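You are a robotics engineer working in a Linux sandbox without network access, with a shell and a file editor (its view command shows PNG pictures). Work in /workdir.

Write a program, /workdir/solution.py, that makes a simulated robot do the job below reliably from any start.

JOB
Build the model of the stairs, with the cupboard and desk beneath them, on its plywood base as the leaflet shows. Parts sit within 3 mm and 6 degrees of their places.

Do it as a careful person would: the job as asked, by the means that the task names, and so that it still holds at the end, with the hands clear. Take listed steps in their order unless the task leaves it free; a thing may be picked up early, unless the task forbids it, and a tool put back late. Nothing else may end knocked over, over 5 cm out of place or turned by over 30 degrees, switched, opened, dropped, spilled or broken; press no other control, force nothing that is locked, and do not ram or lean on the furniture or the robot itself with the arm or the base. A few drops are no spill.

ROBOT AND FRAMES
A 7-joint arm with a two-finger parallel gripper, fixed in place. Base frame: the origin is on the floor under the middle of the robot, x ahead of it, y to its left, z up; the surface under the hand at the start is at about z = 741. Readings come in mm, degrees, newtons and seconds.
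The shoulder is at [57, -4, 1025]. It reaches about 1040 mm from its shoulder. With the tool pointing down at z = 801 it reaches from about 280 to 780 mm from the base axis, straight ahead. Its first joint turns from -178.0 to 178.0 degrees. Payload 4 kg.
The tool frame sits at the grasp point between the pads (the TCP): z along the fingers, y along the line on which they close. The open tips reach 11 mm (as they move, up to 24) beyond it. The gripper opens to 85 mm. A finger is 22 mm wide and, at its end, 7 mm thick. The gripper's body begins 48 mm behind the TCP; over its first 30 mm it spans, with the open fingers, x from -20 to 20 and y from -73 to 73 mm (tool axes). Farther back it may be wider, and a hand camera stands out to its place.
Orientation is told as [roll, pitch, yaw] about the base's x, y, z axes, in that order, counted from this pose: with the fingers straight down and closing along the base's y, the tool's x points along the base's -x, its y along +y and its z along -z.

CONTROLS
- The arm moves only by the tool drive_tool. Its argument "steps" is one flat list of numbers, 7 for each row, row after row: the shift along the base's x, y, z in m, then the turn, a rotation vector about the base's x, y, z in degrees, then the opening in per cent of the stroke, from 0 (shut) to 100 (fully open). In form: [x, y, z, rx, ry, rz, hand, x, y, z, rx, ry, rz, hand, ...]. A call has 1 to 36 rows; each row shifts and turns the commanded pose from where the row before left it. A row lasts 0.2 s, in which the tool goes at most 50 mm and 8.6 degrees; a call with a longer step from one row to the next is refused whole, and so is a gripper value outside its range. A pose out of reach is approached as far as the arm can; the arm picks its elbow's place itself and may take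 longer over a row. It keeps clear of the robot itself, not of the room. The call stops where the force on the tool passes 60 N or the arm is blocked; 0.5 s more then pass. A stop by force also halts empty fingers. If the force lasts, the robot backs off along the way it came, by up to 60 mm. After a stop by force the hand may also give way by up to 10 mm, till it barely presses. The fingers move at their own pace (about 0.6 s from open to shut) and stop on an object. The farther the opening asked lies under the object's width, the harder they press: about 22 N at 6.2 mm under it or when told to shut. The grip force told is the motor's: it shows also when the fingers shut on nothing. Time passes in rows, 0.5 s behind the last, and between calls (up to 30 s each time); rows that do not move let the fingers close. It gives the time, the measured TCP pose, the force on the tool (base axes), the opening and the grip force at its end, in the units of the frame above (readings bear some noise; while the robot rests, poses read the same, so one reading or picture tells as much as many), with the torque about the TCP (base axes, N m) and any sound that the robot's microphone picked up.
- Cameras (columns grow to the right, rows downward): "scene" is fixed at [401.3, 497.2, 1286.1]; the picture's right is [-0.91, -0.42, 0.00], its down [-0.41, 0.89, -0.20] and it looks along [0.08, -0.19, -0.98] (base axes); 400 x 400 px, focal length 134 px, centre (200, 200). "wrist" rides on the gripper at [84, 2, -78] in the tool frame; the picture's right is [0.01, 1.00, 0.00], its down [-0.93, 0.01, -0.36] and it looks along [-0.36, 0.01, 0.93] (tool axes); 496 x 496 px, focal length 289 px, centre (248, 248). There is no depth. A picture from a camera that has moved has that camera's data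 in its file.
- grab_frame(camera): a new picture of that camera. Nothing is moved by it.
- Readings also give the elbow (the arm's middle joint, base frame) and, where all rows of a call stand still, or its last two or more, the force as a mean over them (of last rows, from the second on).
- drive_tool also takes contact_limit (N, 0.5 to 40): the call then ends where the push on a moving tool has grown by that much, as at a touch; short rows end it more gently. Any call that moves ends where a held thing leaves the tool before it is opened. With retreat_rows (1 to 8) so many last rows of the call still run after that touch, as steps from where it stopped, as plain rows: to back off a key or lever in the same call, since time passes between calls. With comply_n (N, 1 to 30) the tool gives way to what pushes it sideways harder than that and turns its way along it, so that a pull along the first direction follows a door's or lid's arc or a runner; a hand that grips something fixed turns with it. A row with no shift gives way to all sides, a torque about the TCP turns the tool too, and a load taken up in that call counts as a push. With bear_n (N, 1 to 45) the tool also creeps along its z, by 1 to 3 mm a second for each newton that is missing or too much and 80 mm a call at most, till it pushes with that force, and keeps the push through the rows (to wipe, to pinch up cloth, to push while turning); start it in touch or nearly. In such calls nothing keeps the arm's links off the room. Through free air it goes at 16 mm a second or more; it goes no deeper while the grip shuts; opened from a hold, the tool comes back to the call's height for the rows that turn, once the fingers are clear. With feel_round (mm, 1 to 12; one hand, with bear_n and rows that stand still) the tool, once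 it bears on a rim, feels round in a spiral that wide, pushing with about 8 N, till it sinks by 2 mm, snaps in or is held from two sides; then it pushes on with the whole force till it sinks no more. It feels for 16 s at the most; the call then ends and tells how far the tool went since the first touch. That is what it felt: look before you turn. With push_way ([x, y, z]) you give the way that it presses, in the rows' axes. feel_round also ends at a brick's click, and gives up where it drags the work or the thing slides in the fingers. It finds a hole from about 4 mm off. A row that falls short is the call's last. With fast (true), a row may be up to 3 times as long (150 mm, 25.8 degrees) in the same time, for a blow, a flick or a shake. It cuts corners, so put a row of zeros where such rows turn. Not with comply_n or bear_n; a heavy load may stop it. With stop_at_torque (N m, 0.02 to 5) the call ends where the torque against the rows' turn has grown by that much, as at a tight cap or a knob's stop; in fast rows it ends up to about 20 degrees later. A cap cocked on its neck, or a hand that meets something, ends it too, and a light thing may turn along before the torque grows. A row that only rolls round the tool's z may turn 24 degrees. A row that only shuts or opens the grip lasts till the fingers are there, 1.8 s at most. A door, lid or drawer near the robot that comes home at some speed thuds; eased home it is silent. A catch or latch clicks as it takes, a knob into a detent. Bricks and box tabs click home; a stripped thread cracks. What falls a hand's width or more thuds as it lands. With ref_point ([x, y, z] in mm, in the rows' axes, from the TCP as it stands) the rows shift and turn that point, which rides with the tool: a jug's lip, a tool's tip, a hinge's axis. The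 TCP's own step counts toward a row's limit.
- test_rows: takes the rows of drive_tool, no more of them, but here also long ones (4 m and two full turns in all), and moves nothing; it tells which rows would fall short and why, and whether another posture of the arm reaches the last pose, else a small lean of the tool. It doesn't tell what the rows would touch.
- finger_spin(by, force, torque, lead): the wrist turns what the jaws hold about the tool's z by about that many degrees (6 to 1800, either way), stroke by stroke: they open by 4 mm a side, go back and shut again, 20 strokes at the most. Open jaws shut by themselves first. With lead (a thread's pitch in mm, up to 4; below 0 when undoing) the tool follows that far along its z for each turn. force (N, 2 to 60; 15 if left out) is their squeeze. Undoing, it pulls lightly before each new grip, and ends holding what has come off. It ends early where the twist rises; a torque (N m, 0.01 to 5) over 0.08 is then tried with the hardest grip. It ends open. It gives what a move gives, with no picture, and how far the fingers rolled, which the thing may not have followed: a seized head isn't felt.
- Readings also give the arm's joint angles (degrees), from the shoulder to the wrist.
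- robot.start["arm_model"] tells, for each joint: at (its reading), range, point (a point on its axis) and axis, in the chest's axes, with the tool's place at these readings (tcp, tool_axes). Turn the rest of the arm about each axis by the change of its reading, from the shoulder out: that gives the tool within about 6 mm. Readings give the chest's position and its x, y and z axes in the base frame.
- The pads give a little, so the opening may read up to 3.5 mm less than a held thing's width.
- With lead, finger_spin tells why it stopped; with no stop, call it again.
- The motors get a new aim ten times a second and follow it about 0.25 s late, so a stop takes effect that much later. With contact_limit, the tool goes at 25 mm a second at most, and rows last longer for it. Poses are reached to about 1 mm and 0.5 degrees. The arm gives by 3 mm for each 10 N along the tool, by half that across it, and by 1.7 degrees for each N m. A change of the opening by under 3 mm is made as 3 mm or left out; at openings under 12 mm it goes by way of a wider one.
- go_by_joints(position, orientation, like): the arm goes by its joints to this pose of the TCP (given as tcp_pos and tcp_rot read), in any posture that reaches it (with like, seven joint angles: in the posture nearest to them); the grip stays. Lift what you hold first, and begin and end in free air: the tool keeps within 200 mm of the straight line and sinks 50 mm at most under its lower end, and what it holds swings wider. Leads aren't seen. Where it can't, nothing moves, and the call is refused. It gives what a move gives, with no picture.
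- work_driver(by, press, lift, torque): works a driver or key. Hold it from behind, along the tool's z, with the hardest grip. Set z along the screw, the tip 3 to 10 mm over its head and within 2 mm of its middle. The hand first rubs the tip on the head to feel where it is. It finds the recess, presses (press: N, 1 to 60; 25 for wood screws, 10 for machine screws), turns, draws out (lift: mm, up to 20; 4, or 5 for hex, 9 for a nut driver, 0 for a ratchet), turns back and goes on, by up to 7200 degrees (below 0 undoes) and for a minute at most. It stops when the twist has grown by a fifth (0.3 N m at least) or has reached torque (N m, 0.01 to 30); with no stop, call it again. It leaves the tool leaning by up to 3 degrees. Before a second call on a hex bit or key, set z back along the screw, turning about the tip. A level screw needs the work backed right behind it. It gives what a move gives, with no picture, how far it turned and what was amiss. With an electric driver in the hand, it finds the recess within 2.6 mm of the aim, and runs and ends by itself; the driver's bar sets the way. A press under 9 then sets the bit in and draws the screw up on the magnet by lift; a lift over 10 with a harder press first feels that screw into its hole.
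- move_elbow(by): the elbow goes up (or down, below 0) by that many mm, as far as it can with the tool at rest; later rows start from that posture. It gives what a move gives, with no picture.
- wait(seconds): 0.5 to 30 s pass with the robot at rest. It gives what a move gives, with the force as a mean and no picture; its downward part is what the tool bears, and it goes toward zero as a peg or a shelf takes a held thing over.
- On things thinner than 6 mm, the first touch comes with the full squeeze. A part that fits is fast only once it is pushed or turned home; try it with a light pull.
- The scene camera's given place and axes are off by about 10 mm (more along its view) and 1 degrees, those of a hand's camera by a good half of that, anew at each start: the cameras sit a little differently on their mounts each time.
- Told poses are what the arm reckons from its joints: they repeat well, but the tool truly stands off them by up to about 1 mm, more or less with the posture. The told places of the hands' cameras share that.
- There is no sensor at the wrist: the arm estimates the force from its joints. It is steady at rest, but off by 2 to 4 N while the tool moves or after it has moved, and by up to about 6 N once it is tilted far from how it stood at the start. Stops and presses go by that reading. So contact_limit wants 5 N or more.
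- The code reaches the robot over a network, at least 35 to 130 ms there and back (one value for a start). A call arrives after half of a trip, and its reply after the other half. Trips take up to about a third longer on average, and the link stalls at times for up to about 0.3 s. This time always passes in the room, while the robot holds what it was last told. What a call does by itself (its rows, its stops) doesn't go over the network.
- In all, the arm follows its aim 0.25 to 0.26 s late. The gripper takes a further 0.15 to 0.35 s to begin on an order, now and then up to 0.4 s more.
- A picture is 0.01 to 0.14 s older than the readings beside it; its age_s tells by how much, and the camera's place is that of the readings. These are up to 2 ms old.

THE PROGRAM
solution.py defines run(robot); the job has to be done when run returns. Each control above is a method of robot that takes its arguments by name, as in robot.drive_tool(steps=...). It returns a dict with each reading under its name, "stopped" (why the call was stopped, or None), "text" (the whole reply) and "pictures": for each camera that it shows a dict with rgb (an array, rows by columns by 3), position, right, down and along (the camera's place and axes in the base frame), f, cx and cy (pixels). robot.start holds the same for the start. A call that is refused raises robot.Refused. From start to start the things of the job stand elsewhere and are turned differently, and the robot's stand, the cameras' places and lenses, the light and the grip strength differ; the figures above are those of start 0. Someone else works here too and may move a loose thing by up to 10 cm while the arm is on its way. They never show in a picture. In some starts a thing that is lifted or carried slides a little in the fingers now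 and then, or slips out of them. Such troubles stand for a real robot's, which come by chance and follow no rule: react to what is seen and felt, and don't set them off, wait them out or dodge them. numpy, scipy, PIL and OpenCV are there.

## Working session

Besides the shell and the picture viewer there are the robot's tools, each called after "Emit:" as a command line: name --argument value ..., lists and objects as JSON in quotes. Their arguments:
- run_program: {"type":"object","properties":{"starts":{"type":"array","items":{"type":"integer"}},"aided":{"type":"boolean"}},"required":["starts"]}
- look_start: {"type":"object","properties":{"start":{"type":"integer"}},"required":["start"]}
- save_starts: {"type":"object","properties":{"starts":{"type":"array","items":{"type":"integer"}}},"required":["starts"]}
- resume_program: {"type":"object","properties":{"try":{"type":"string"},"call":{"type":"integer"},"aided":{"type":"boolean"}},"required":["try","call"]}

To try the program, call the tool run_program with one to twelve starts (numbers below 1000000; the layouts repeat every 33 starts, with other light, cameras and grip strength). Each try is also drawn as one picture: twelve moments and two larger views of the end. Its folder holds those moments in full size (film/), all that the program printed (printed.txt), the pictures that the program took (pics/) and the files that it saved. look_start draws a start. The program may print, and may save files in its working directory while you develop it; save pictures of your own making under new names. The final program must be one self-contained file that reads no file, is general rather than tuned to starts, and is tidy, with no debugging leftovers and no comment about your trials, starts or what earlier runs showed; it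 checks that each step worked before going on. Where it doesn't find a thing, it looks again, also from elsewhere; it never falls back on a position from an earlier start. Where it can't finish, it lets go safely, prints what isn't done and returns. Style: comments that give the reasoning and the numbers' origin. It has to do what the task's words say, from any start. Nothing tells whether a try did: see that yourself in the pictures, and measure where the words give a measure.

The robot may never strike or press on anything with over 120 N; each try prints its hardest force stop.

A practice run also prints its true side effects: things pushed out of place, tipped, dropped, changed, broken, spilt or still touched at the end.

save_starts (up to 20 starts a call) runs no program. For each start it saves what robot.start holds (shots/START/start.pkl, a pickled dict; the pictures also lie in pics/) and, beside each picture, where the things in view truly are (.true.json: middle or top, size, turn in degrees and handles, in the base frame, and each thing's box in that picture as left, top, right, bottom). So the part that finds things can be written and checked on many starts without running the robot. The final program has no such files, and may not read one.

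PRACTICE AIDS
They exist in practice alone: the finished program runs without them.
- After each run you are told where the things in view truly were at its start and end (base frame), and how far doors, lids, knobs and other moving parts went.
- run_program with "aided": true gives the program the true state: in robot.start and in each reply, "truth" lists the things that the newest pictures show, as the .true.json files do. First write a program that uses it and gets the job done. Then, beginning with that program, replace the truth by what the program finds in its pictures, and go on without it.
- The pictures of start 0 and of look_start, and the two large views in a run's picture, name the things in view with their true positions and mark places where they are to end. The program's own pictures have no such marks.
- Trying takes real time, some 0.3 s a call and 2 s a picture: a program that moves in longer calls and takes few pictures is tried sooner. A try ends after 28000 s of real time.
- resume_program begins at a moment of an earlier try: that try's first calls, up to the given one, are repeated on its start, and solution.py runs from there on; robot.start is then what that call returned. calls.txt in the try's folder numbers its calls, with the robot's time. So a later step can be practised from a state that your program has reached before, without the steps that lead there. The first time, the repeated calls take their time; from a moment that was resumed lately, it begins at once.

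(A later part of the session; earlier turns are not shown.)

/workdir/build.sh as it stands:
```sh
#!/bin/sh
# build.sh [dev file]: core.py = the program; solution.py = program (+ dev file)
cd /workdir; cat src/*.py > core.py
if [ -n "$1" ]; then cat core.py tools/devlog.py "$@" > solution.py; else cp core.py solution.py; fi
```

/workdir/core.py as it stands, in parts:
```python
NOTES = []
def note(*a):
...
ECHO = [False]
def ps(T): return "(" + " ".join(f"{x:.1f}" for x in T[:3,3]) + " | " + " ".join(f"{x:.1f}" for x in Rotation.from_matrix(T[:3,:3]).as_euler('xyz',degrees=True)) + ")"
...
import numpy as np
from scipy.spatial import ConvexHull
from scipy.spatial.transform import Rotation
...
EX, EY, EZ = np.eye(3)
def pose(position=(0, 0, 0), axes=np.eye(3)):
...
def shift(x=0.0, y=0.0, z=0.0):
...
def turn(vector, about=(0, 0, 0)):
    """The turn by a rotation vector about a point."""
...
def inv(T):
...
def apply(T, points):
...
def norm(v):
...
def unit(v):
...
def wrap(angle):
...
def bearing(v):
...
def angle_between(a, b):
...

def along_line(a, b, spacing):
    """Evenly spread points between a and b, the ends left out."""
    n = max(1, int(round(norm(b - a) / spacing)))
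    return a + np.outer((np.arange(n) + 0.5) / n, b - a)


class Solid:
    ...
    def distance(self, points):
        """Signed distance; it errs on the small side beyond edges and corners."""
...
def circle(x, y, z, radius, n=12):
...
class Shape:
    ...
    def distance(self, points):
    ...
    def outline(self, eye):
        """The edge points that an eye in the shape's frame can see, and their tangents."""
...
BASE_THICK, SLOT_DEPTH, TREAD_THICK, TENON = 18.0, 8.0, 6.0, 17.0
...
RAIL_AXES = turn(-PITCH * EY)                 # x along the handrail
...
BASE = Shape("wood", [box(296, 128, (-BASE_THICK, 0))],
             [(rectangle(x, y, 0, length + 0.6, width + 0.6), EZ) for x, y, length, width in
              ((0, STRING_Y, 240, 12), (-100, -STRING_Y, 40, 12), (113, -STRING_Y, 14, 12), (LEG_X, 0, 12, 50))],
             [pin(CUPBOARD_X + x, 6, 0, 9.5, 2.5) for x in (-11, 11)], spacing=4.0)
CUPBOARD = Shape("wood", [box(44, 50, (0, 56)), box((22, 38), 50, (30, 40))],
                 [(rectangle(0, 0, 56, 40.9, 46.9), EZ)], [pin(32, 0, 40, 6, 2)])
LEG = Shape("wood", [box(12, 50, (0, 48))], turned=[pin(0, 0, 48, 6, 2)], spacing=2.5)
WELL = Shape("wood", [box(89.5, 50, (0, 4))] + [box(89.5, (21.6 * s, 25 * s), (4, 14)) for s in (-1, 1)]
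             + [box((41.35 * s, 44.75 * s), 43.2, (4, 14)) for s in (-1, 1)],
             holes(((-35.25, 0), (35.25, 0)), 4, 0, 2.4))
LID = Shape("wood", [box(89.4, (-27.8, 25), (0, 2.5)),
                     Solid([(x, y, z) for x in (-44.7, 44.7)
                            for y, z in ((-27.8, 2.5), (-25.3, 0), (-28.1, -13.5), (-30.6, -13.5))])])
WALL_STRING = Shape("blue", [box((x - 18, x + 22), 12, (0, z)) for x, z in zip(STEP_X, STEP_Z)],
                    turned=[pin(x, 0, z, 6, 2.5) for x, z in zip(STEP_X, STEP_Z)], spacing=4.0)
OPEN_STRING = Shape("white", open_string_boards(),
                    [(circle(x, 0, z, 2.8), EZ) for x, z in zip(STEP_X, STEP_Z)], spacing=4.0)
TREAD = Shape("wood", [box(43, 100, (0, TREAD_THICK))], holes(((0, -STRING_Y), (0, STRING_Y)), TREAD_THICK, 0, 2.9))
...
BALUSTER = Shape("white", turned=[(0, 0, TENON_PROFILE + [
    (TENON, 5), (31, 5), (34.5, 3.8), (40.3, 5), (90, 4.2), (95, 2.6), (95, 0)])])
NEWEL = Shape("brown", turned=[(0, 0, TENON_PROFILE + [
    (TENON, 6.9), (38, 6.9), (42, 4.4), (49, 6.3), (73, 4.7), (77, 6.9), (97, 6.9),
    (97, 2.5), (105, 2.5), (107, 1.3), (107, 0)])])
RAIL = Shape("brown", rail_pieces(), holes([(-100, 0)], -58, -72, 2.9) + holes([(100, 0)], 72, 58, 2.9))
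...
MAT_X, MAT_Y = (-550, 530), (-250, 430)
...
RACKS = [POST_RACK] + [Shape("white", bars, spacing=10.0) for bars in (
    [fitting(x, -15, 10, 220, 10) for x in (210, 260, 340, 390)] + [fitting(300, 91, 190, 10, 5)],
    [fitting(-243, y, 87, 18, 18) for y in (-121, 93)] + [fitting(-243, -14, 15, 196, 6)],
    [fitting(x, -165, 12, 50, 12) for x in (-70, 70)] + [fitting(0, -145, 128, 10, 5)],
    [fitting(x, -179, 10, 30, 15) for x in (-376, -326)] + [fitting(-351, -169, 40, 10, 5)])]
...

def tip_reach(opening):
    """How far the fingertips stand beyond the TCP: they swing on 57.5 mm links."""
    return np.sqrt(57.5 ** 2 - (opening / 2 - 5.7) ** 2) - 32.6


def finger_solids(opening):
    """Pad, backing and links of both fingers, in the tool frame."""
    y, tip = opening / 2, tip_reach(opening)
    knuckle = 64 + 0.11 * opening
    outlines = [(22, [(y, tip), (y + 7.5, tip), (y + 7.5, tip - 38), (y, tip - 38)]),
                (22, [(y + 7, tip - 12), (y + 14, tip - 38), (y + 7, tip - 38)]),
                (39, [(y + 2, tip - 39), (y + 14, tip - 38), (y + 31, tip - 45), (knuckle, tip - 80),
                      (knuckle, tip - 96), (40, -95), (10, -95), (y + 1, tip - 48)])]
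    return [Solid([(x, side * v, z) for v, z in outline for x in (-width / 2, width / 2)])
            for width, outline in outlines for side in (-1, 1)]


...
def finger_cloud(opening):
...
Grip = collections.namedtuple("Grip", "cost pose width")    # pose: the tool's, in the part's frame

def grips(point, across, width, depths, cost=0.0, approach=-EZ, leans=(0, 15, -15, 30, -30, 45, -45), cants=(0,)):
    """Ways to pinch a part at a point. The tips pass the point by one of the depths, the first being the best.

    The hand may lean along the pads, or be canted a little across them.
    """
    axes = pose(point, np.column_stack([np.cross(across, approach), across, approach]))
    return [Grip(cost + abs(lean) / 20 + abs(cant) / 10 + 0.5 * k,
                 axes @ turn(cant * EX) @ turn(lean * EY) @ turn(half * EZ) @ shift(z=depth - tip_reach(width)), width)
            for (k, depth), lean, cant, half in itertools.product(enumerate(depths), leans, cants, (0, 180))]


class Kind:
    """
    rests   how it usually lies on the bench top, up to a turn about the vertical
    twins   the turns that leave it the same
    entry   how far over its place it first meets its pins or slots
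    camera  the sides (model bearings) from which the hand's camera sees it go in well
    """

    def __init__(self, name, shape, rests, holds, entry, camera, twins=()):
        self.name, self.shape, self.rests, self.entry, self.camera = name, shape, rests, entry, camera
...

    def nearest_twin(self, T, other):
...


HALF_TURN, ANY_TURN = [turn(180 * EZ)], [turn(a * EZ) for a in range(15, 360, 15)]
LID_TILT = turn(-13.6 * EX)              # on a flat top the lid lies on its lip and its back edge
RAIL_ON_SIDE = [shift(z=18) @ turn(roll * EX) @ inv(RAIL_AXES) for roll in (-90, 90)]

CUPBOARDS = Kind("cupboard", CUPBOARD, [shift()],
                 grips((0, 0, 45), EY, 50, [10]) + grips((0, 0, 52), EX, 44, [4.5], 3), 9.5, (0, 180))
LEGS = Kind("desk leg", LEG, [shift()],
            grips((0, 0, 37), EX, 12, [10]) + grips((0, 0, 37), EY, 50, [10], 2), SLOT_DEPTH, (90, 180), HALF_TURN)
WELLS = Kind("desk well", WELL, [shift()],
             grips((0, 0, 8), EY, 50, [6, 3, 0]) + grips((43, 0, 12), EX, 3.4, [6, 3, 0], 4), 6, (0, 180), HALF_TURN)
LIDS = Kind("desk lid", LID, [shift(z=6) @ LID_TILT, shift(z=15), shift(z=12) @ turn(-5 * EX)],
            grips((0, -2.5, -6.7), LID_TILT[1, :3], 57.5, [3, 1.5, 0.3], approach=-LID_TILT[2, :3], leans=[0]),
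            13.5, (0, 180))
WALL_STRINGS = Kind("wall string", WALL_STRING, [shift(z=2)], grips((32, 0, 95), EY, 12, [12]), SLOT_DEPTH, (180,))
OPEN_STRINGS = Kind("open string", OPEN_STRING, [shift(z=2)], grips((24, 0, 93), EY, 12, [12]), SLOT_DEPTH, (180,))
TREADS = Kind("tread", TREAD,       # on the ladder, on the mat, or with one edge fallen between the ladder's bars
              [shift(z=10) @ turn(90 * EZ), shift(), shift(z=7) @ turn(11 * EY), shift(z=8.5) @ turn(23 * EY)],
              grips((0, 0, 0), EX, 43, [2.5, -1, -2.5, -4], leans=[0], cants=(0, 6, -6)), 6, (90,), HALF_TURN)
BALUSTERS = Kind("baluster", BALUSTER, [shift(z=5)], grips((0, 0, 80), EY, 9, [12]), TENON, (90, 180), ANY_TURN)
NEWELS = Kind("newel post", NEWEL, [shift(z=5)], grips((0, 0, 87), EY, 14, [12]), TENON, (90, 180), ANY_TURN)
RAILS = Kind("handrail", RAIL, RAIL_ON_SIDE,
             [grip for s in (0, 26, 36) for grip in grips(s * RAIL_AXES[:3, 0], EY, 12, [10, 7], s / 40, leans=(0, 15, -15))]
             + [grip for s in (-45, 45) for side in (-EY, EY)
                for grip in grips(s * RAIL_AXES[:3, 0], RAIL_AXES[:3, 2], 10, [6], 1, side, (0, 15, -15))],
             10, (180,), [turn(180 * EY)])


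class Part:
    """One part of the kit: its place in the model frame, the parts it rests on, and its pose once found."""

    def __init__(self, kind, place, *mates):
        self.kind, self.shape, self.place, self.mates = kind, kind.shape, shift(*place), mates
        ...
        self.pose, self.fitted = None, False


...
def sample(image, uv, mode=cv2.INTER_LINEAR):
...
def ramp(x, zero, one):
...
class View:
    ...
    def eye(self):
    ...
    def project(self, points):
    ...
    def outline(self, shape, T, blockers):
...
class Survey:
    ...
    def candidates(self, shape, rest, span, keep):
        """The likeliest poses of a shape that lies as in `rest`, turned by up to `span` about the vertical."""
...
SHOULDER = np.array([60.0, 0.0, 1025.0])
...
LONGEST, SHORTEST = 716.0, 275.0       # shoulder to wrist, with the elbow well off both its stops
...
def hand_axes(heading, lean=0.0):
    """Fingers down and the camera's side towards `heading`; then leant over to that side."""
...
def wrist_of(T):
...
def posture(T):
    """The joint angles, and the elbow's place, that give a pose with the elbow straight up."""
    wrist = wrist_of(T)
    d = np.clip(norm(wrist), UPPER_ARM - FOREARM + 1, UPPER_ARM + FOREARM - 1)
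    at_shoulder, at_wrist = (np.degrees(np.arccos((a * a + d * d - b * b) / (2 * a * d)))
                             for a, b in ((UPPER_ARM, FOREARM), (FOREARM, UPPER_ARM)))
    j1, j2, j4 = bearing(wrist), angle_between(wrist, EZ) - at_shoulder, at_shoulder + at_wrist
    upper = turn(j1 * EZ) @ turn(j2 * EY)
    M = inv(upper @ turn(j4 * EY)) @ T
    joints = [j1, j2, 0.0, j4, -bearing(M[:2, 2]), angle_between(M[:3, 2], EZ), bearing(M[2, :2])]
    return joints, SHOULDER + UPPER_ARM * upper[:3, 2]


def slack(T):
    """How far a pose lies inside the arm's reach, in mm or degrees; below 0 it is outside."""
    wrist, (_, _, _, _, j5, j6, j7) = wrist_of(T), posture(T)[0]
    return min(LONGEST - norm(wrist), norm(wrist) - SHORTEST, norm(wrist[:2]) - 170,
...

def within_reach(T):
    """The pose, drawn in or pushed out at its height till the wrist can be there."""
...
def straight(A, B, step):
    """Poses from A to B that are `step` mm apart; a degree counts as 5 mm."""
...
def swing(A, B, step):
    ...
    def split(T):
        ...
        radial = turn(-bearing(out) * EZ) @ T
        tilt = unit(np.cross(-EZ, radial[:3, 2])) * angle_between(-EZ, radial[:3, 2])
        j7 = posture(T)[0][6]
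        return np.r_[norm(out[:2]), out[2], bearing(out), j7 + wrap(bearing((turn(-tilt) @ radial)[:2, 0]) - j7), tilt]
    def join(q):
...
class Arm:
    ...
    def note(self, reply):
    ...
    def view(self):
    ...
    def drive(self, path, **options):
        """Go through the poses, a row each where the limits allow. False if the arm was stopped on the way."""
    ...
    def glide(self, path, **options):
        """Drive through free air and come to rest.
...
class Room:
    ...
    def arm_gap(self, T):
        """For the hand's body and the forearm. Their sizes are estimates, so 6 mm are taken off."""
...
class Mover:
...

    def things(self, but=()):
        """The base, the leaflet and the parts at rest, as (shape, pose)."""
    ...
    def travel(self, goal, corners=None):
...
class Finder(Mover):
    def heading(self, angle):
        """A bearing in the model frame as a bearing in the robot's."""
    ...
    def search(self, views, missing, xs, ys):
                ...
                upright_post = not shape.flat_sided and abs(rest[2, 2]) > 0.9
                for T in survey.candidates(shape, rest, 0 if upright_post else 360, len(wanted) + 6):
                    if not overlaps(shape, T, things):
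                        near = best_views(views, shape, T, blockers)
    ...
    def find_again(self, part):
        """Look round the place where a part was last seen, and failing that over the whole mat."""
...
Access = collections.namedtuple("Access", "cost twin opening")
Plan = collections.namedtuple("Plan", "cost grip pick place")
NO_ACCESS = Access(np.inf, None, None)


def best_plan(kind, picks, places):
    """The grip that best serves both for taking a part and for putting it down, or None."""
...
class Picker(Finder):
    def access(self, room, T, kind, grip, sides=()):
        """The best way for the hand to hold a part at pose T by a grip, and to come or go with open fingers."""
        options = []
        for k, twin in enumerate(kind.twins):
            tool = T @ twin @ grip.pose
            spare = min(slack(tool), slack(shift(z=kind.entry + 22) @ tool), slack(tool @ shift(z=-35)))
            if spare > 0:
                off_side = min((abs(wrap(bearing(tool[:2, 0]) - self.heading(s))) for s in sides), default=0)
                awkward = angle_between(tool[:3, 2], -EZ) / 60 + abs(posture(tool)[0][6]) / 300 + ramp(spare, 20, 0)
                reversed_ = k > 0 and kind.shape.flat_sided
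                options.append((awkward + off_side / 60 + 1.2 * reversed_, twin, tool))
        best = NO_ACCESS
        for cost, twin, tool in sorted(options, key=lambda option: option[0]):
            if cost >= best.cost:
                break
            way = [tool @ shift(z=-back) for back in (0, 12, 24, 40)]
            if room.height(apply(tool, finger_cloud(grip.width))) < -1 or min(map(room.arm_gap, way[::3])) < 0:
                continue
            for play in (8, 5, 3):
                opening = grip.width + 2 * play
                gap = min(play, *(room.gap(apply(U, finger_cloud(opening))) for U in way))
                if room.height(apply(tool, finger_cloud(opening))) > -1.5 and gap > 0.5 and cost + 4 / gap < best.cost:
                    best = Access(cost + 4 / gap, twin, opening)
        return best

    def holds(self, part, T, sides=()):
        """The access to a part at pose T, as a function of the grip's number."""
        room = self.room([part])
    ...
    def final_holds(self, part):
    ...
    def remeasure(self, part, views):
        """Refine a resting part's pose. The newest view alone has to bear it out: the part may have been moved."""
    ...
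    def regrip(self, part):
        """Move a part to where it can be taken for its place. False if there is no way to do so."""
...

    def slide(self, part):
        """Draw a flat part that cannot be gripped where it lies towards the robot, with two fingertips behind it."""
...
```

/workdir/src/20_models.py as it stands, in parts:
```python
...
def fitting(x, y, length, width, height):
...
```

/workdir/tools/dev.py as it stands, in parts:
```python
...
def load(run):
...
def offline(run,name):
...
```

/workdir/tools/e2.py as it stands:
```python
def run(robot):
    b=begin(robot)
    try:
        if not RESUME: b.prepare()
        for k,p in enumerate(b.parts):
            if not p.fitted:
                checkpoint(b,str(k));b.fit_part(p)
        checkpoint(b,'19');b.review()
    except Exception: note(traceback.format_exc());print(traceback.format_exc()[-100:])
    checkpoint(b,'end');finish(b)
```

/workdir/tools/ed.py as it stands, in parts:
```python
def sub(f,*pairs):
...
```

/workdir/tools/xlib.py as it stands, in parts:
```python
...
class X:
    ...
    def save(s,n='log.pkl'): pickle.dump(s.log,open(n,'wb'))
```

View /workdir/v/a.png

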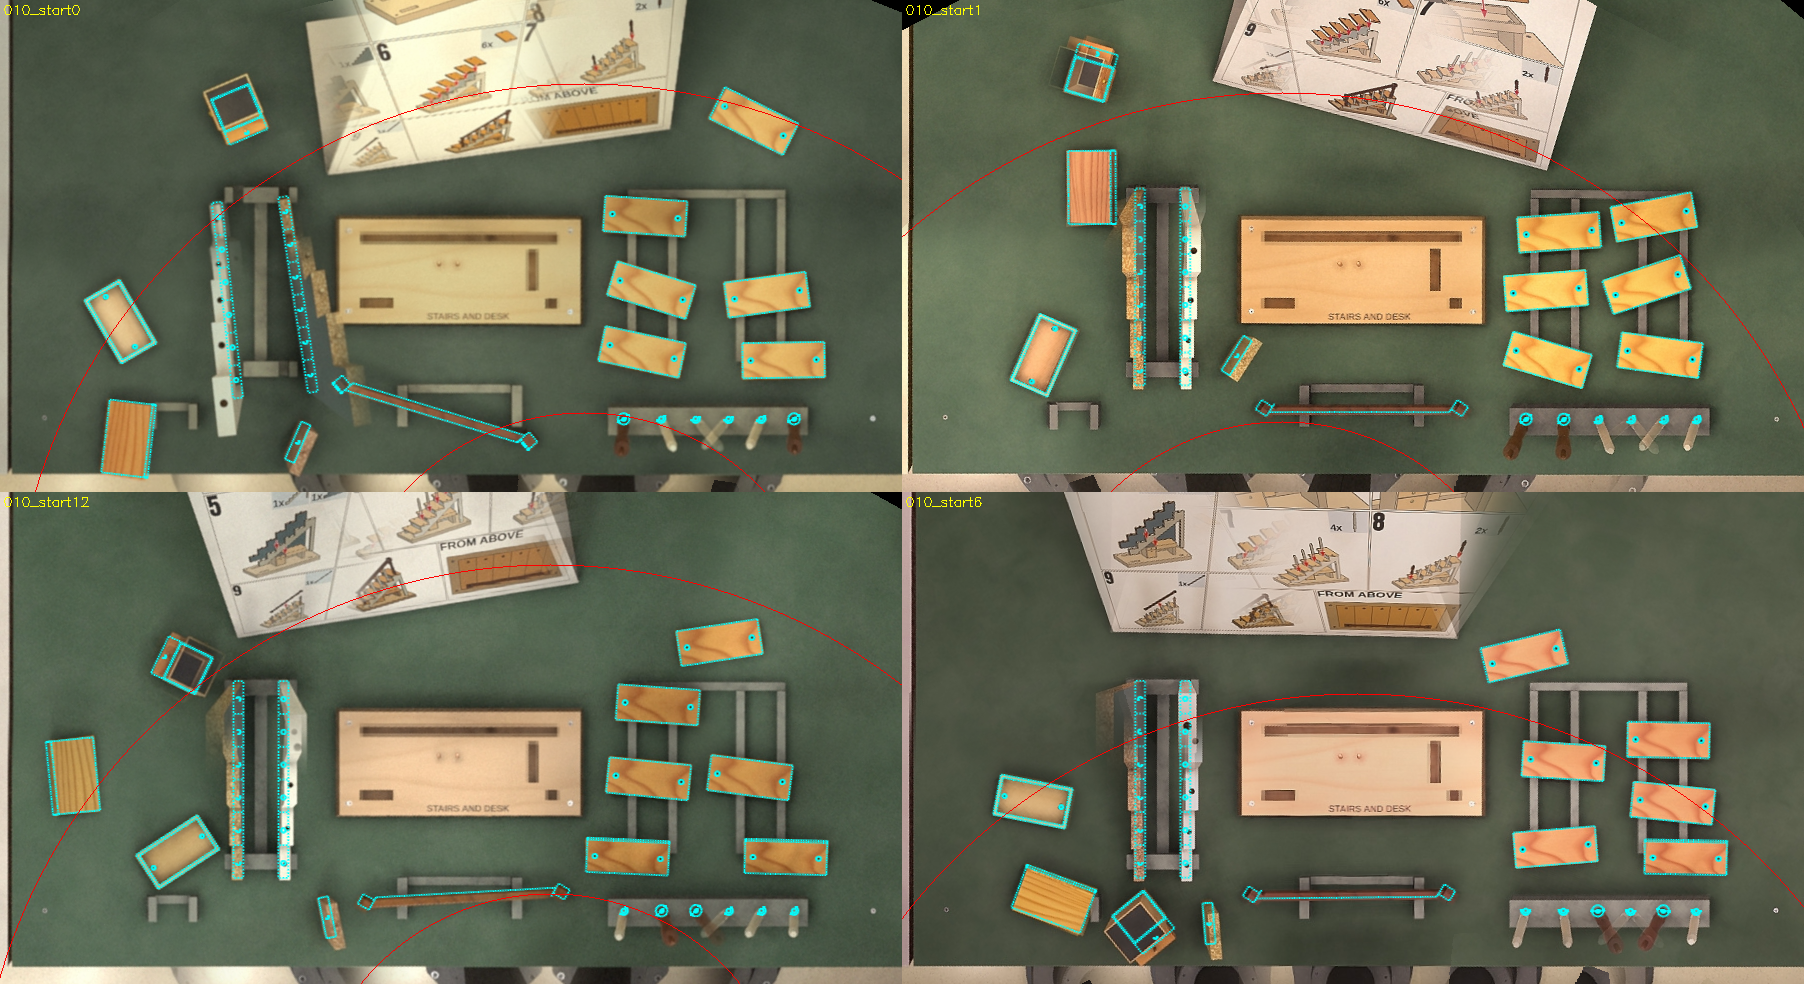

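```bash
cd /workdir && cat > tools/racks.py <<'E'
from dev import *
ims=[]
for (x0,x1,y0,y1,z,k) in ((190,410,-130,115,10,3.4),(-300,-190,-145,115,18,3.2),(-395,-305,-215,-150,15,4.5),(-90,90,-205,-130,12,2.25),(170,440,-205,-155,22,1.5)):
    x,y=np.meshgrid(np.arange(x0,x1,1/k),np.arange(y1,y0,-1/k));st=[]
    for run in ['010_start0','010_start1','010_start12','010_start6','008_start2']:
        D,V=load(run);top=D['base']@shift(z=-18);P=apply(top,np.stack([x,y,0*x+z],-1))
        tot=np.zeros(x.shape+(3,));cnt=np.zeros(x.shape)+1e-12
        for v in V[8:18]:
            uv=v.project(P);w=sample(v.free,uv,cv2.INTER_NEAREST)*unit(v.eye-P)[...,2].clip(0)**10;tot+=w[...,None]*sample(v.rgb,uv);cnt+=w
        st.append(tot/cnt[...,None])
    st=np.array(st);w=np.exp(-(st[...,0]-st[...,2]).clip(0)/8)+1e-12
    im=((st*w[...,None]).sum(0)/w.sum(0)[...,None]*1.6).clip(0,255).astype(np.uint8)
    for r in RACKS:
        for p in r.outline(np.array([(x0+x1)/2,(y0+y1)/2,1e5]))[0]: cv2.circle(im,(int((p[0]-x0)*k*8),int((y1-p[1])*k*8)),8,(255,0,0),-1,cv2.LINE_AA,3)
    ims.append(im)
out=np.zeros((840,1520,3),np.uint8)
for im,(a,b) in zip(ims,((0,0),(0,755),(0,1112),(300,1112),(500,1112))): out[a:a+im.shape[0],b:b+im.shape[1]]=im
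Image.fromarray(out).save('/workdir/v/a.png')
E
python3 tools/racks.py
```

```text
(no output)
```

View /workdir/v/a.png

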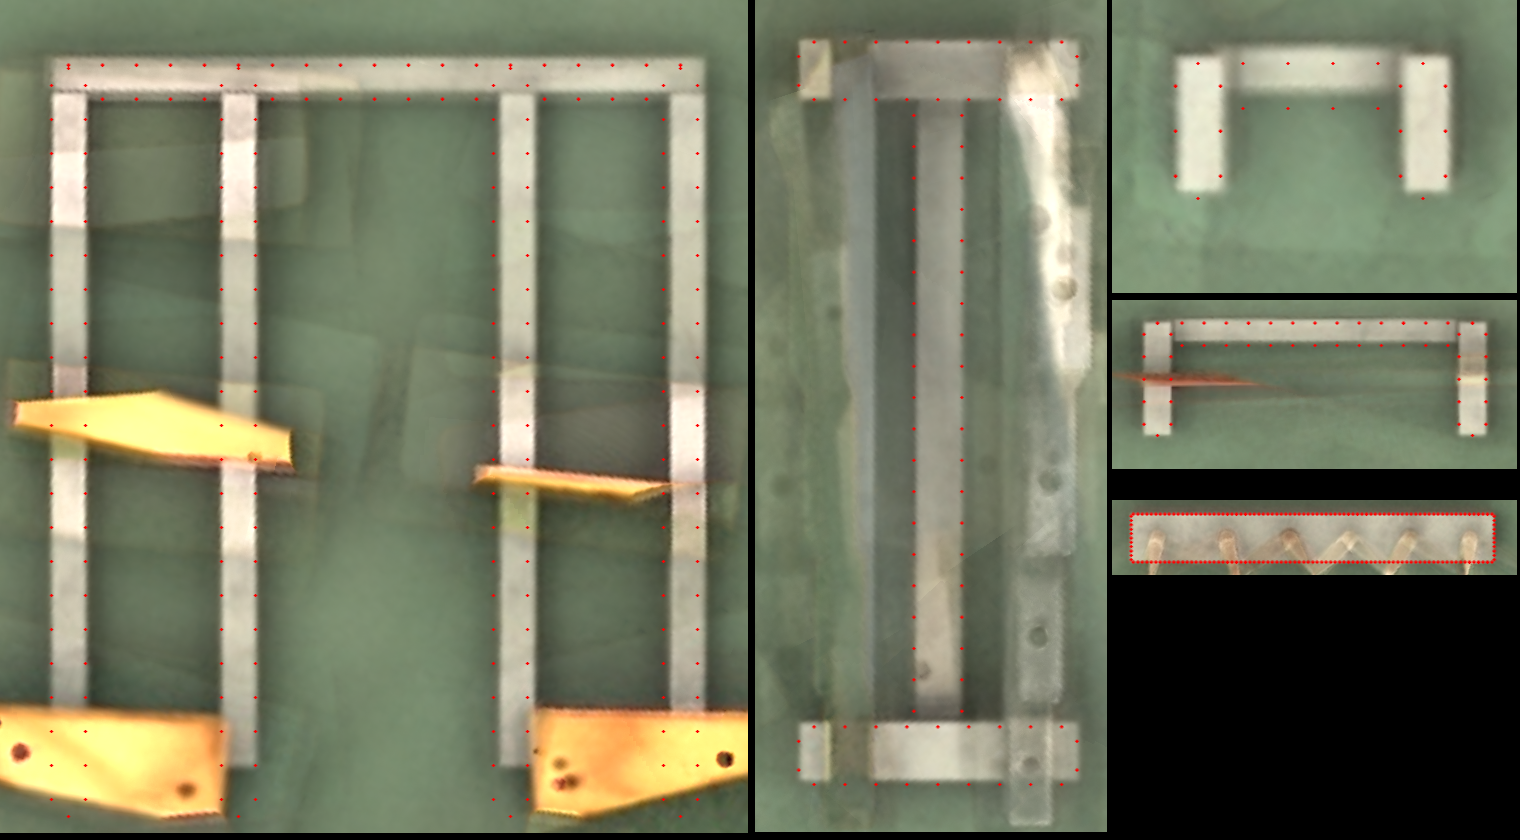

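```bash
cd /workdir/tools && cat ed.py && cat > /tmp/p.py <<'E'
from ed import sub
sub('10','''    R = Rotation.from_rotvec(vector, degrees=True).as_matrix()
''','''    R = cv2.Rodrigues(np.radians(vector))[0]
''','''def norm(v):
    return np.linalg.norm(v, axis=-1)''','''def norm(v):
    return np.sqrt(np.square(v).sum(-1))''')
sub('20',('    [fitting(x, -15, 10, 220, 10)','[fitting(-351, -169, 40, 10, 5)])]'),
'''    [fitting(x, -6, 10, 208, 10) for x in (210, 260, 342, 392)] + [fitting(301, 93, 192, 10, 5)],
    [fitting(-243, y, 87, 18, 18) for y in (-120, 93.5)] + [fitting(-242, -13, 15, 196, 6)],
    [fitting(x, -165, 12, 50, 12) for x in (-70, 70)] + [fitting(0, -144, 128, 10, 5)],
    [fitting(x, -177.5, 10, 30, 15) for x in (-375, -325)] + [fitting(-350, -167, 40, 10, 5)])]''')
E
python3 /tmp/p.py; grep -n -A6 "^RACKS" ../src/20_models.py
```

```text
def sub(f,*pairs):
    import glob
    f,=glob.glob(f'/workdir/src/{f}*');s=open(f).read()
    for a,b in zip(pairs[::2],pairs[1::2]):
        if isinstance(a,tuple):
            i=s.index(a[0]);j=s.index(a[1],i) if a[1] else len(s);s=s[:i]+b+s[j:]
        else:
            assert s.count(a)==1,(s.count(a),a);s=s.replace(a,b)
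    open(f,'w').write(s)
84:RACKS = [POST_RACK] + [Shape("white", bars, spacing=10.0) for bars in (
85-    [fitting(x, -15, 10, 220, 10) for x in (210, 260, 340, 390)] + [fitting(300, 91, 190, 10, 5)],
86-    [fitting(-243, y, 87, 18, 18) for y in (-121, 93)] + [fitting(-243, -14, 15, 196, 6)],
87-    [fitting(x, -165, 12, 50, 12) for x in (-70, 70)] + [fitting(0, -145, 128, 10, 5)],
88-    [fitting(x, -179, 10, 30, 15) for x in (-376, -326)] + [fitting(-351, -169, 40, 10, 5)])]
89-# The wall, and room for whatever stands on the bench beyond the mat's ends.
90-SURROUNDINGS = [Shape("white", [solid], spacing=100.0) for solid in (Traceback (most recent call last):
  File "/tmp/p.py", line 1, in <module>
    from ed import sub
ModuleNotFoundError: No module named 'ed'
```

```bash
cd /workdir/tools && python3 - <<'E'
from ed import sub
sub('10','''    R = Rotation.from_rotvec(vector, degrees=True).as_matrix()
''','''    R = cv2.Rodrigues(np.radians(vector))[0]
''','''def norm(v):
    return np.linalg.norm(v, axis=-1)''','''def norm(v):
    return np.sqrt(np.square(v).sum(-1))''',
'''def along_line(''','''def turn_onto(a, b):
    """The least rotation vector that takes the direction a to b."""
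    return unit(np.cross(a, b)) * angle_between(a, b)


def along_line(''')
sub('50','''        tilt = unit(np.cross(-EZ, radial[:3, 2])) * angle_between(-EZ, radial[:3, 2])
''','''        tilt = turn_onto(-EZ, radial[:3, 2])
''',('    wrist, (_, _, _, _, j5','def within_reach'),'''    wrist = wrist_of(T)
    reach = min(LONGEST - norm(wrist), norm(wrist) - SHORTEST, norm(wrist[:2]) - 170)
    if reach < 0:
        return reach
    j5, j6, j7 = posture(T)[0][4:]
    return min(reach, 150 - abs(j5), 113 - j6, j6 - 15, 172 - abs(j7))


''')
sub('20',('    [fitting(x, -15, 10, 220, 10)','# The wall, and'),
'''    [fitting(x, -6, 10, 208, 10) for x in (210, 260, 342, 392)] + [fitting(301, 93, 192, 10, 5)],
    [fitting(-243, y, 87, 18, 18) for y in (-120, 93.5)] + [fitting(-242, -13, 15, 196, 6)],
    [fitting(x, -165, 12, 50, 12) for x in (-70, 70)] + [fitting(0, -144, 128, 10, 5)],
    [fitting(x, -177.5, 10, 30, 15) for x in (-375, -325)] + [fitting(-350, -167, 40, 10, 5)])]
''')
sub('25',('def grips(','class Kind'),'''def grips(point, across, width, depths, cost=0.0, approach=-EZ, leans=(0, 15, 30, 45), cants=(0,)):
    """Ways to pinch a part at a point. Both tips pass the point by one of the depths, the first being the best.

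    The hand may lean either way along the pads, or be canted a little across them.
    """
    axes, found = pose(point, np.column_stack([np.cross(across, approach), across, approach])), []
    for (k, depth), lean, cant, half in itertools.product(enumerate(depths), np.union1d(leans, np.negative(leans)),
                                                          cants, (0, 180)):
        depth += abs(np.sin(np.radians([cant, lean]))) @ (width / 2, -FINGER_WIDTH / 2)
        tips = axes @ shift(z=depth) @ turn(cant * EX) @ turn(lean * EY) @ turn(half * EZ)
        found.append(Grip(cost + abs(lean) / 20 + abs(cant) / 6 + 0.6 * k, tips @ shift(z=-tip_reach(width)), width))
    return found


''',('CUPBOARDS = Kind','class Part'),'''CUPBOARDS = Kind("cupboard", CUPBOARD, [shift()],
                 grips((0, 0, 56), EY, 50, [24]) + grips((0, 0, 56), EX, 44, [8.5], 3), 9.5, (0, 180))
LEGS = Kind("desk leg", LEG, [shift()],
            grips((0, 0, 48), EX, 12, [23]) + grips((0, 0, 48), EY, 50, [23], 2), SLOT_DEPTH, (90, 180), HALF_TURN)
WELLS = Kind("desk well", WELL, [shift()],
             grips((0, 0, 14), EY, 50, [13, 10, 7]) + grips((43, 0, 14), EX, 3.4, [8, 5], 4), 6, (0, 180), HALF_TURN)
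LIDS = Kind("desk lid", LID, [shift(z=6) @ LID_TILT] + [shift(z=16) @ turn(tilt * EX) for tilt in (-5, 0, 5)],
            [grip for x in (0, -25, 25) for grip in grips((x, -2.5, -6.7), LID_TILT[1, :3], 57.5, [4, 1.8, 0.6],
                                                          abs(x) / 15, -LID_TILT[2, :3], cants=(0, 6, -6))],
            13.5, (0, 180))
WALL_STRINGS = Kind("wall string", WALL_STRING, [shift(z=2)], grips((32, 0, 95), EY, 12, [12]), SLOT_DEPTH, (180,))
OPEN_STRINGS = Kind("open string", OPEN_STRING, [shift(z=2)], grips((24, 0, 93), EY, 12, [12]), SLOT_DEPTH, (180,))
TREADS = Kind("tread", TREAD,       # on the ladder, on the mat, or with one edge fallen off the ladder's end
              [shift(z=10) @ turn(90 * EZ), shift(), shift(z=7) @ turn(11 * EY), shift(z=8.5) @ turn(23 * EY)],
              [grip for y in (0, -17, 17, -36, 36)
               for grip in grips((0, y, 0), EX, 43, [5, 0.4, -1.2], abs(y) / 25, cants=(0, 6, -6))],
              6, (90,), HALF_TURN)
BALUSTERS = Kind("baluster", BALUSTER, [shift(z=5)], grips((0, 0, 80), EY, 9, [12]), TENON, (90, 180), ANY_TURN)
NEWELS = Kind("newel post", NEWEL, [shift(z=5)], grips((0, 0, 87), EY, 14, [12]), TENON, (90, 180), ANY_TURN)
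RAILS = Kind("handrail", RAIL, RAIL_ON_SIDE,
             [grip for s in (0, 26, 36) for grip in grips(s * RAIL_AXES[:3, 0], EY, 12, [11, 8], s / 40, leans=(0, 15))]
             + [grip for s in (-45, 45) for side in (-EY, EY)
                for grip in grips(s * RAIL_AXES[:3, 0], RAIL_AXES[:3, 2], 10, [6], 1, side, (0, 15))],
             10, (180,), [turn(180 * EY)])


''')
sub('20','''def tip_reach(opening):''','''FINGER_WIDTH = 22.0


def tip_reach(opening):''','''    outlines = [(22, [(y, tip), (y + 7.5, tip), (y + 7.5, tip - 38), (y, tip - 38)]),
                (22, [''','''    outlines = [(FINGER_WIDTH, [(y, tip), (y + 7.5, tip), (y + 7.5, tip - 38), (y, tip - 38)]),
                (FINGER_WIDTH, [''')
sub('80',('        options = []\n        for k, twin','    def holds('),'''        options = []
        for k, twin in enumerate(kind.twins):
            tool = T @ twin @ grip.pose
            # The tips may skim the mat: the arm gives way by a millimetre for 2 N.
            if norm(wrist_of(tool)) > LONGEST or room.height(apply(tool, finger_cloud(grip.width))) < -1.2:
                continue
            spare = min(slack(tool), slack(shift(z=kind.entry + 22) @ tool), slack(tool @ shift(z=-35)))
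            if spare > 0:
                off_side = min((abs(wrap(bearing(tool[:2, 0]) - self.heading(s))) for s in sides), default=0)
                awkward = angle_between(tool[:3, 2], -EZ) / 60 + abs(posture(tool)[0][6]) / 300 + ramp(spare, 20, 0)
                reversed_ = k > 0 and kind.shape.flat_sided
                options.append((awkward + off_side / 60 + 1.2 * reversed_, twin, tool))
        best = NO_ACCESS
        for cost, twin, tool in sorted(options, key=lambda option: option[0]):
            way = [tool @ shift(z=-back) for back in (0, 12, 24, 40)]
            if cost < best.cost and room.gap(apply(tool, finger_cloud(grip.width))) > 0.2 and all(
                    room.arm_gap(U) > 0 for U in way[::3]):
                for play in (8, 5, 3):
                    opening = grip.width + 2 * play
                    gap = min(play, *(room.gap(apply(U, finger_cloud(opening))) for U in way))
                    if room.height(apply(tool, finger_cloud(opening))) > -1.5 and gap > 0.5:
                        best = min(best, Access(cost + 4 / (gap + 0.5), twin, opening), key=lambda a: a.cost)
        return best

''',('    def slide(self',None),'''    def pushes(self, room, part):
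        """Pushes on the sides of a flat part that meet nothing: (cost, the pusher's poses, the part's after it).

        A push through the middle goes straight. One at a distance y from it also turns the part, by y / r**2
        a millimetre, where r is the part's mean radius (the usual model of sliding with friction).
        """
        shape, T = part.shape, part.pose
        points, spin = apply(T, shape.cloud), np.degrees(1 / (0.55 * shape.radius) ** 2)
        level = turn(turn_onto(T[:3, :3] @ part.kind.rests[0][2, :3], EZ), apply(T, shape.centre)) @ T
        level = shift(z=-room.height(apply(level, shape.corners))) @ level
        loose = Room(self.things([part]), self.top)
        least = min(room.gap(points), 0) - 1.5, min(loose.gap(points) - 0.5, 8)
        for side, share in itertools.product((0, 90, 180, 270), (0, -0.6, 0.6)):
            middle = pose(apply(T, shape.centre)) @ turn((bearing(level[:2, 0]) + side) * EZ)
            local = apply(inv(middle), points)
            y = share * local[:, 1].max()
            near = local[abs(local[:, 1] - y) < FINGER_WIDTH / 2]
            edge = near[near[:, 0] < near[:, 0].min() + 4].min(0)
            path = [middle @ shift(edge[0], y + np.sign(y) * FINGER_WIDTH / 2, edge[2])]
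            step, M = middle @ shift(x=10) @ turn(-10 * y * spin * EZ) @ inv(middle), np.eye(4)
            for n in range(1, 6 if share else 19):
                M = step @ M
                gap = room.gap(apply(M, points))
                if gap < least[0] or loose.gap(apply(M, points)) < least[1] or not self.on_mat(M @ middle):
                    break
                path = path + [M @ path[0]]
                yield n + (8 if share else 0), path, M @ (level if gap > 2 else T)

    def pusher_path(self, room, part, path):
        """The tool's poses that bring the nearly shut fingertips along a pusher's poses, or None."""
        fingers, ahead, foot = finger_cloud(PUSHER_OPENING), path[0][:3, 0], room.height(path[0][None, :3, 3])
        outward = np.cross(unit((path[0][:3, 3] - SHOULDER) * (1, 1, 0)), EZ)
        tilts = [outward * a for a in (0, 10, 20, 30, 40)] + [v * a for a in (15, 25) for v in circle(0, 0, 0, 1, 8)]
        for tilt, quarter, height in itertools.product(tilts, (180, 0, 90, 270), (max(foot - 3, 0), foot + 1.5)):
            tool = pose(path[0][:3, 3]) @ turn(tilt) @ hand_axes(bearing(ahead) + quarter)
            tool = tool @ shift(z=-tip_reach(PUSHER_OPENING))
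            tool = shift(z=height - room.height(apply(tool, fingers))) @ tool
            way_in = np.vstack([fingers - back * EZ for back in (0, 15, 35)])
            while part.shape.distance(apply(inv(part.pose) @ tool, way_in)).min() < 4:
                tool = pose(-2 * ahead) @ tool
            tools = [tool @ shift(z=-35), tool] + [pose((U - path[0])[:3, 3] + 5 * ahead) @ tool for U in path]
            if all(slack(U) > 0 and room.gap(apply(U, fingers)) > 0.5 and room.arm_gap(U) > 2 for U in tools):
                return tools
        return None

    def push(self, part):
        """Push a flat part that cannot be gripped where it lies to a better place. False if there is no way to."""
        arm, room = self.arm, self.room([part])
        options = sorted(self.pushes(room, part), key=lambda option: option[0])

        def helps(path, T):
            """Whether the part can be gripped there, also if it falls a step short."""
            short = path[-2] @ inv(path[-1]) @ T
            return all(any(holds(k).twin is not None for k in range(len(part.kind.grips)))
                       for holds in (self.holds(part, short), self.holds(part, T)))

        def strain(option):
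            T = option[2]
            return abs(norm((T[:3, 3] - SHOULDER)[:2]) - 550) / 5 - room.gap(apply(T, part.shape.cloud)) - option[0]
        ways = [(path, T, True) for _, path, T in options] + [(*o[1:], False) for o in sorted(options, key=strain)]
        for path, T, enough in ways:
            tools = self.pusher_path(room, part, path)
            if tools and (not enough or helps(path, T)):
                break
        else:
            return False
        note("slide", enough, len(path), ps(inv(self.top) @ part.pose), ps(inv(self.top) @ T), ps(inv(self.top) @ tools[1]))
        arm.grip = PUSHER_OPENING
        self.travel(tools[0])
        self.remeasure(part, [arm.view()])
        if arm.drive(straight(tools[0], tools[1], 5), contact_limit=8) or norm((arm.tool - tools[1])[:3, 3]) < 2:
            arm.drive(tools[2:], contact_limit=12)
        note(" slid", arm.force, ps(inv(tools[-1]) @ arm.tool))
        clear = pose(0.4 * (tools[-2] - tools[-1])[:3, 3]) @ arm.aim
        arm.glide([clear, clear, clear @ shift(z=-35)])
        part.pose = T
        self.find_again(part)
        return True


''','''NO_ACCESS = Access(np.inf, None, None)
''','''NO_ACCESS = Access(np.inf, None, None)
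PUSHER_OPENING = 13.0
''')
sub('60','''    def things(self, but=()):''','''    def on_mat(self, T):
        x, y, _ = apply(inv(self.top), T[:3, 3])
        return MAT_X[0] + 40 < x < MAT_X[1] - 40 and MAT_Y[0] + 30 < y < MAT_Y[1] - 100

    def things(self, but=()):''')
E
cd /workdir; cat > tools/t11.py <<'E'
# offline dry run of the planner through a whole layout
from dev import *
import core
def dry(b,only=None,say=print):
    out=[]
    b.pick=lambda part,plan:None;b.set_down=lambda *a:None;b.travel=lambda *a:None;b.remeasure=lambda *a:None;b.find_again=lambda p:None
    a=b.arm;a.view=lambda:None;a.drive=a.glide=lambda *x,**k:True;a.force=0
    for k,p in enumerate(b.parts):
        s='';t=time.time()
        if (only is None or k in only) and not p.fitted:
            for it in range(7):
                plan=b.choose(p)
                if plan: s+=f'{plan.cost:.1f}';break
                n=len(NOTES)
                try: b.bring_within_reach(p)
                except Trouble: s+='STUCK';break
                l=[x for x in NOTES[n:] if x.startswith(('slide','stopover'))][0]
                s+='R' if l.startswith('stop') else ('S' if 'True' in l else 's')+l.split()[2]+','
            else: s+='LOOP'
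            out.append(f'{k}:{s}'+(f'({time.time()-t:.0f}s)' if time.time()-t>5 else ''))
        p.pose,p.fitted=b.base@p.place,True
    return ' '.join(out)
if __name__=='__main__':
    ECHO[0]='-v' in sys.argv
    for run in sys.argv[1:]:
        if run[0]!='-':
            b,D,V=offline(*(run.split(':')+['0'])[:2]);print(run,dry(b),flush=True)
E
cd tools; python3 - <<'E'
from ed import sub
sub('90',('    def choose(self','    def fit_part'),'''    def alike(self, part):
        """The loose parts that can stand in for a part. One that lies on the model has to go first."""
        loose = [p for p in self.parts if p.kind is part.kind and not p.fitted and p.pose is not None]
        return [p for p in loose if (abs(apply(inv(self.base), p.pose[:3, 3])[:2]) < BASE.high[:2]).all()] or loose

    def choose(self, part):
        """Let the like part that is easiest to get at be this one. Gives its plan, or None."""
        final = self.final_holds(part)
        plans = [(best_plan(p.kind, self.holds(p, p.pose), final), p) for p in self.alike(part)]
        plan, best = min(plans, key=lambda option: option[0].cost if option[0] else np.inf)
        part.pose, best.pose = best.pose, part.pose
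        return plan

    def bring_within_reach(self, part):
        """For a part that no grip takes straight to its place."""
        for move, T in itertools.product((self.regrip, self.push), [p.pose for p in self.alike(part)]):
            other = next(p for p in self.parts if p.pose is T)
            part.pose, other.pose = other.pose, part.pose
            if move(part):
                return
        raise Stuck(f"the {part.kind.name} lies where the hand cannot take it")

''','''                if not self.regrip(part):
                    self.slide(part)
''','''                self.bring_within_reach(part)
''','''                if part.pose is None:
                    raise
''','''                if part.pose is None or isinstance(trouble, Stuck) and str(trouble) == last:
                    raise
                last = str(trouble)
''','''        lost = part.pose is None
        for _ in range(9):''','''        lost, last = part.pose is None, None
        for _ in range(12):''')
sub('60','''class Room:''','''class Stuck(Trouble):
    """There is no plan for a step."""


class Room:''')
E
cd ..; ./build.sh tools/e2.py; time python3 tools/t11.py 010_start0 010_start1 010_start12 010_start6 008_start2 010_start0:end
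```

```text
010_start0 0:4.3 1:3.7 2:1.7 3:2.9 4:1.3 5:1.3 6:2.7 7:3.6 8:3.1 9:4.2 10:3.8 11:3.8 12:1.1 13:1.1 14:1.2 15:1.3 16:1.2 17:1.2 18:R4.0
010_start1 0:2.7 1:1.5 2:1.4 3:4.9 4:2.7 5:2.6 6:2.1 7:3.5 8:2.7 9:3.1 10:3.5 11:4.0 12:1.0 13:1.0 14:1.0 15:1.0 16:1.2 17:1.0 18:R3.2
010_start12 0:9.1 1:1.5 2:1.5 3:4.1 4:2.1 5:1.7 6:2.0 7:3.4 8:3.0 9:3.6 10:S2,5.4 11:S2,4.7 12:1.0 13:1.0 14:1.2 15:1.4 16:1.3 17:1.2 18:R4.1
010_start6 0:1.3 1:1.0 2:1.5 3:1.9 4:2.5 5:2.2 6:1.7 7:3.5 8:2.9 9:5.8 10:8.7 11:S3,2.8(6s) 12:1.0 13:1.0 14:1.0 15:1.0 16:1.2 17:1.0 18:R3.7
008_start2 0:R1.8 1:3.1 2:9.7 3:1.8 4:1.6 5:1.3 6:1.5 7:3.4 8:2.9 9:2.9 10:3.2 11:2.8 12:1.1 13:1.1 14:1.1 15:1.1 16:1.2 17:1.0 18:R3.7
010_start0:end 10:4.1 11:S5,4.2 12:1.1 13:1.1 14:1.2 15:1.3 16:1.2 17:1.2 18:R4.0
real	1m9.545s
user	1m9.560s
sys	0m0.136s
```

```bash
cd /workdir; python3 tools/t11.py -v 010_start12 010_start6 010_start0:end | grep slide
```

```text
slide True 2 (397.8 -113.3 8.4 | -0.0 -23.3 88.6) (397.5 -124.5 0.0 | -0.0 -0.0 88.6) (398.7 -77.6 38.4 | 180.0 -0.0 88.6)
slide True 2 (205.0 -112.8 8.3 | 0.0 -23.3 87.4) (204.5 -124.0 0.0 | -0.0 -0.0 87.4) (206.6 -77.1 38.3 | 180.0 -0.0 87.4)
slide True 3 (395.3 -113.7 8.5 | 0.1 -23.0 89.0) (415.2 -113.8 0.0 | 0.0 -0.0 105.0) (325.2 -130.8 27.0 | -179.4 15.0 89.1)
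slide True 5 (376.6 -134.6 0.4 | 0.0 0.0 91.4) (416.6 -133.6 0.0 | -0.0 -0.0 91.4) (312.0 -132.9 28.6 | -167.1 7.6 92.3)
```

```bash
cd /workdir/tools && python3 - <<'E'
from ed import sub
sub('10','from scipy.spatial import ConvexHull','from scipy.optimize import linprog\nfrom scipy.spatial import ConvexHull')
sub('80','    def pushes(self','''    def settled(self, shape, level):
        """How a flat part comes to rest on mat and racks, from a pose on the mat that may cut through them."""
        points = apply(inv(self.base) @ level, shape.cloud)
        ground = np.full(len(points), -BASE_THICK)
        for bar in (bar for rack in RACKS for bar in rack.solids):
            over = bar.distance(points * (1, 1, 0) + (1 - BASE_THICK) * EZ) < 0
            ground[over] = np.maximum(ground[over], bar.corners[:, 2].max())
        centre = apply(inv(self.base) @ level, shape.centre)
        arms = np.c_[np.ones(len(points)), (points - centre)[:, :2]]
        lift, dx, dy = linprog([1, 0, 0], -arms, points[:, 2] - ground, bounds=(None, None)).x
        return self.base @ shift(z=lift) @ turn(np.degrees([dy, -dx, 0]), centre) @ inv(self.base) @ level

    def pushes(self''',
('        loose = Room(self.things','        for side, share'),'''        others = Room(self.things([part]), self.top)
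        least = min(others.gap(points) - 0.5, 8)
''',('            step, M = middle','    def pusher_path'),'''            step, M, before = middle @ shift(x=10) @ turn(-10 * y * spin * EZ) @ inv(middle), np.eye(4), T
            for n in range(1, 6 if share else 19):
                M = step @ M
                after = self.settled(shape, M @ level)
                climbs = apply(after - before, shape.centre)[2] > 2
                if climbs or others.gap(apply(after, shape.cloud)) < least or not self.on_mat(after):
                    break
                path = path + [M @ path[0]]
                yield Push(n + (8 if share else 0), path, before, after)
                before = after

''','''(cost, the pusher's poses, the part's after it).''','''XX''','''that meet nothing: XX''','''along which it meets nothing.''',
('        options = sorted(self.pushes','        note("slide"'),'''        options = sorted(self.pushes(room, part), key=lambda option: option.cost)

        def can_grip(T):
            holds = self.holds(part, T)
            return any(holds(k).cost + grip.cost < 7 for k, grip in enumerate(part.kind.grips))

        def strain(option):
            reach = norm((option.after[:3, 3] - SHOULDER)[:2])
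            return abs(reach - 550) / 5 - room.gap(apply(option.after, part.shape.cloud)) - option.cost

        # First a push that is enough even if it falls a step short; else the one that eases things most.
        for (_, path, before, T), enough in [(o, True) for o in options] + [(o, False) for o in sorted(options, key=strain)]:
            tools = len(path) > 2 and self.pusher_path(room, part, path)
            if tools and (not enough or can_grip(before) and can_grip(T)):
                break
        else:
            return False
''','''NO_ACCESS = Access''','''Push = collections.namedtuple("Push", "cost path before after")     # the part's poses round the path's last step
NO_ACCESS = Access''')
sub('70','''                for T in survey.candidates(shape, rest, 0 if upright_post else 360, len(wanted) + 6):
''','''                starts = survey.candidates(shape, rest, 0 if upright_post else 360, len(wanted) + 6)
                if kind is LIDS:       # from above, only the thin lip tells its front from its back
                    starts += [T @ turn(180 * EZ, -1.4 * EY) for T in starts[:3]]
                for T in starts:
''')
E
cd ..; ./build.sh tools/e2.py; time python3 tools/t11.py -v 010_start12 010_start6 010_start0:end | grep -v stopover; cat tools/t4.py
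```

```text
slide True 3 (397.8 -113.3 8.4 | -0.0 -23.3 88.6) (397.8 -94.5 9.1 | 10.1 -0.7 88.5) (404.1 -143.8 30.0 | 162.7 -18.4 -88.6)
 slid 0 (99.2 259.5 -134.3 | -14.0 34.5 -172.1)
slide True 3 (205.0 -112.8 8.3 | 0.0 -23.3 87.4) (206.3 -94.0 9.6 | -10.1 -2.0 87.6) (202.9 -142.4 27.6 | 178.0 24.9 87.0)
 slid 0 (-129.1 2.2 -191.9 | 8.8 36.7 16.3)
010_start12 0:9.1 1:1.5 2:1.5 3:4.1 4:2.1 5:1.7 6:2.0 7:3.4 8:3.0 9:3.6 10:S3,2.5 11:S3,4.3 12:1.0 13:1.0 14:1.2 15:1.4 16:1.3 17:1.2 18:R4.1
slide True 3 (395.3 -113.7 8.5 | 0.1 -23.0 89.0) (391.7 -95.0 10.1 | 5.8 -13.3 126.6) (428.6 -144.7 31.5 | -162.4 -18.1 -93.8)
 slid 0 (109.5 161.1 -247.0 | 24.4 22.3 -150.7)
010_start6 0:1.3 1:1.0 2:1.5 3:1.9 4:2.5 5:2.2 6:1.7 7:3.5 8:2.9 9:5.8 10:8.7 11:S3,3.0(7s) 12:1.0 13:1.0 14:1.0 15:1.0 16:1.2 17:1.0 18:R3.7
slide True 5 (376.6 -134.6 0.4 | 0.0 0.0 91.4) (416.6 -133.6 0.0 | 0.0 0.0 91.4) (312.0 -132.9 28.6 | -167.1 7.6 92.3)
 slid 0 (-16.4 -29.7 -182.2 | -14.5 -0.7 -45.4)
010_start0:end 10:4.1 11:S5,4.2 12:1.1 13:1.1 14:1.2 15:1.3 16:1.2 17:1.2 18:R4.0
from dev import *
for run in sys.argv[1:]:
    D,V=load(run);m=Finder.__new__(Finder);m.base=D['base'];m.parts=leaflet_steps();m.held=m.leaflet=None;SV=V[8:18];t0=time.time()
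    m.find_leaflet(SV);print(time.time()-t0)
    m.search(SV,m.parts,MAT_X,(-250,330));print(time.time()-t0)
    print([t for v in V for t in v.truth or [] if t['name']=='handrail'][:1])
real	0m33.748s
user	0m33.794s
sys	0m0.094s
```

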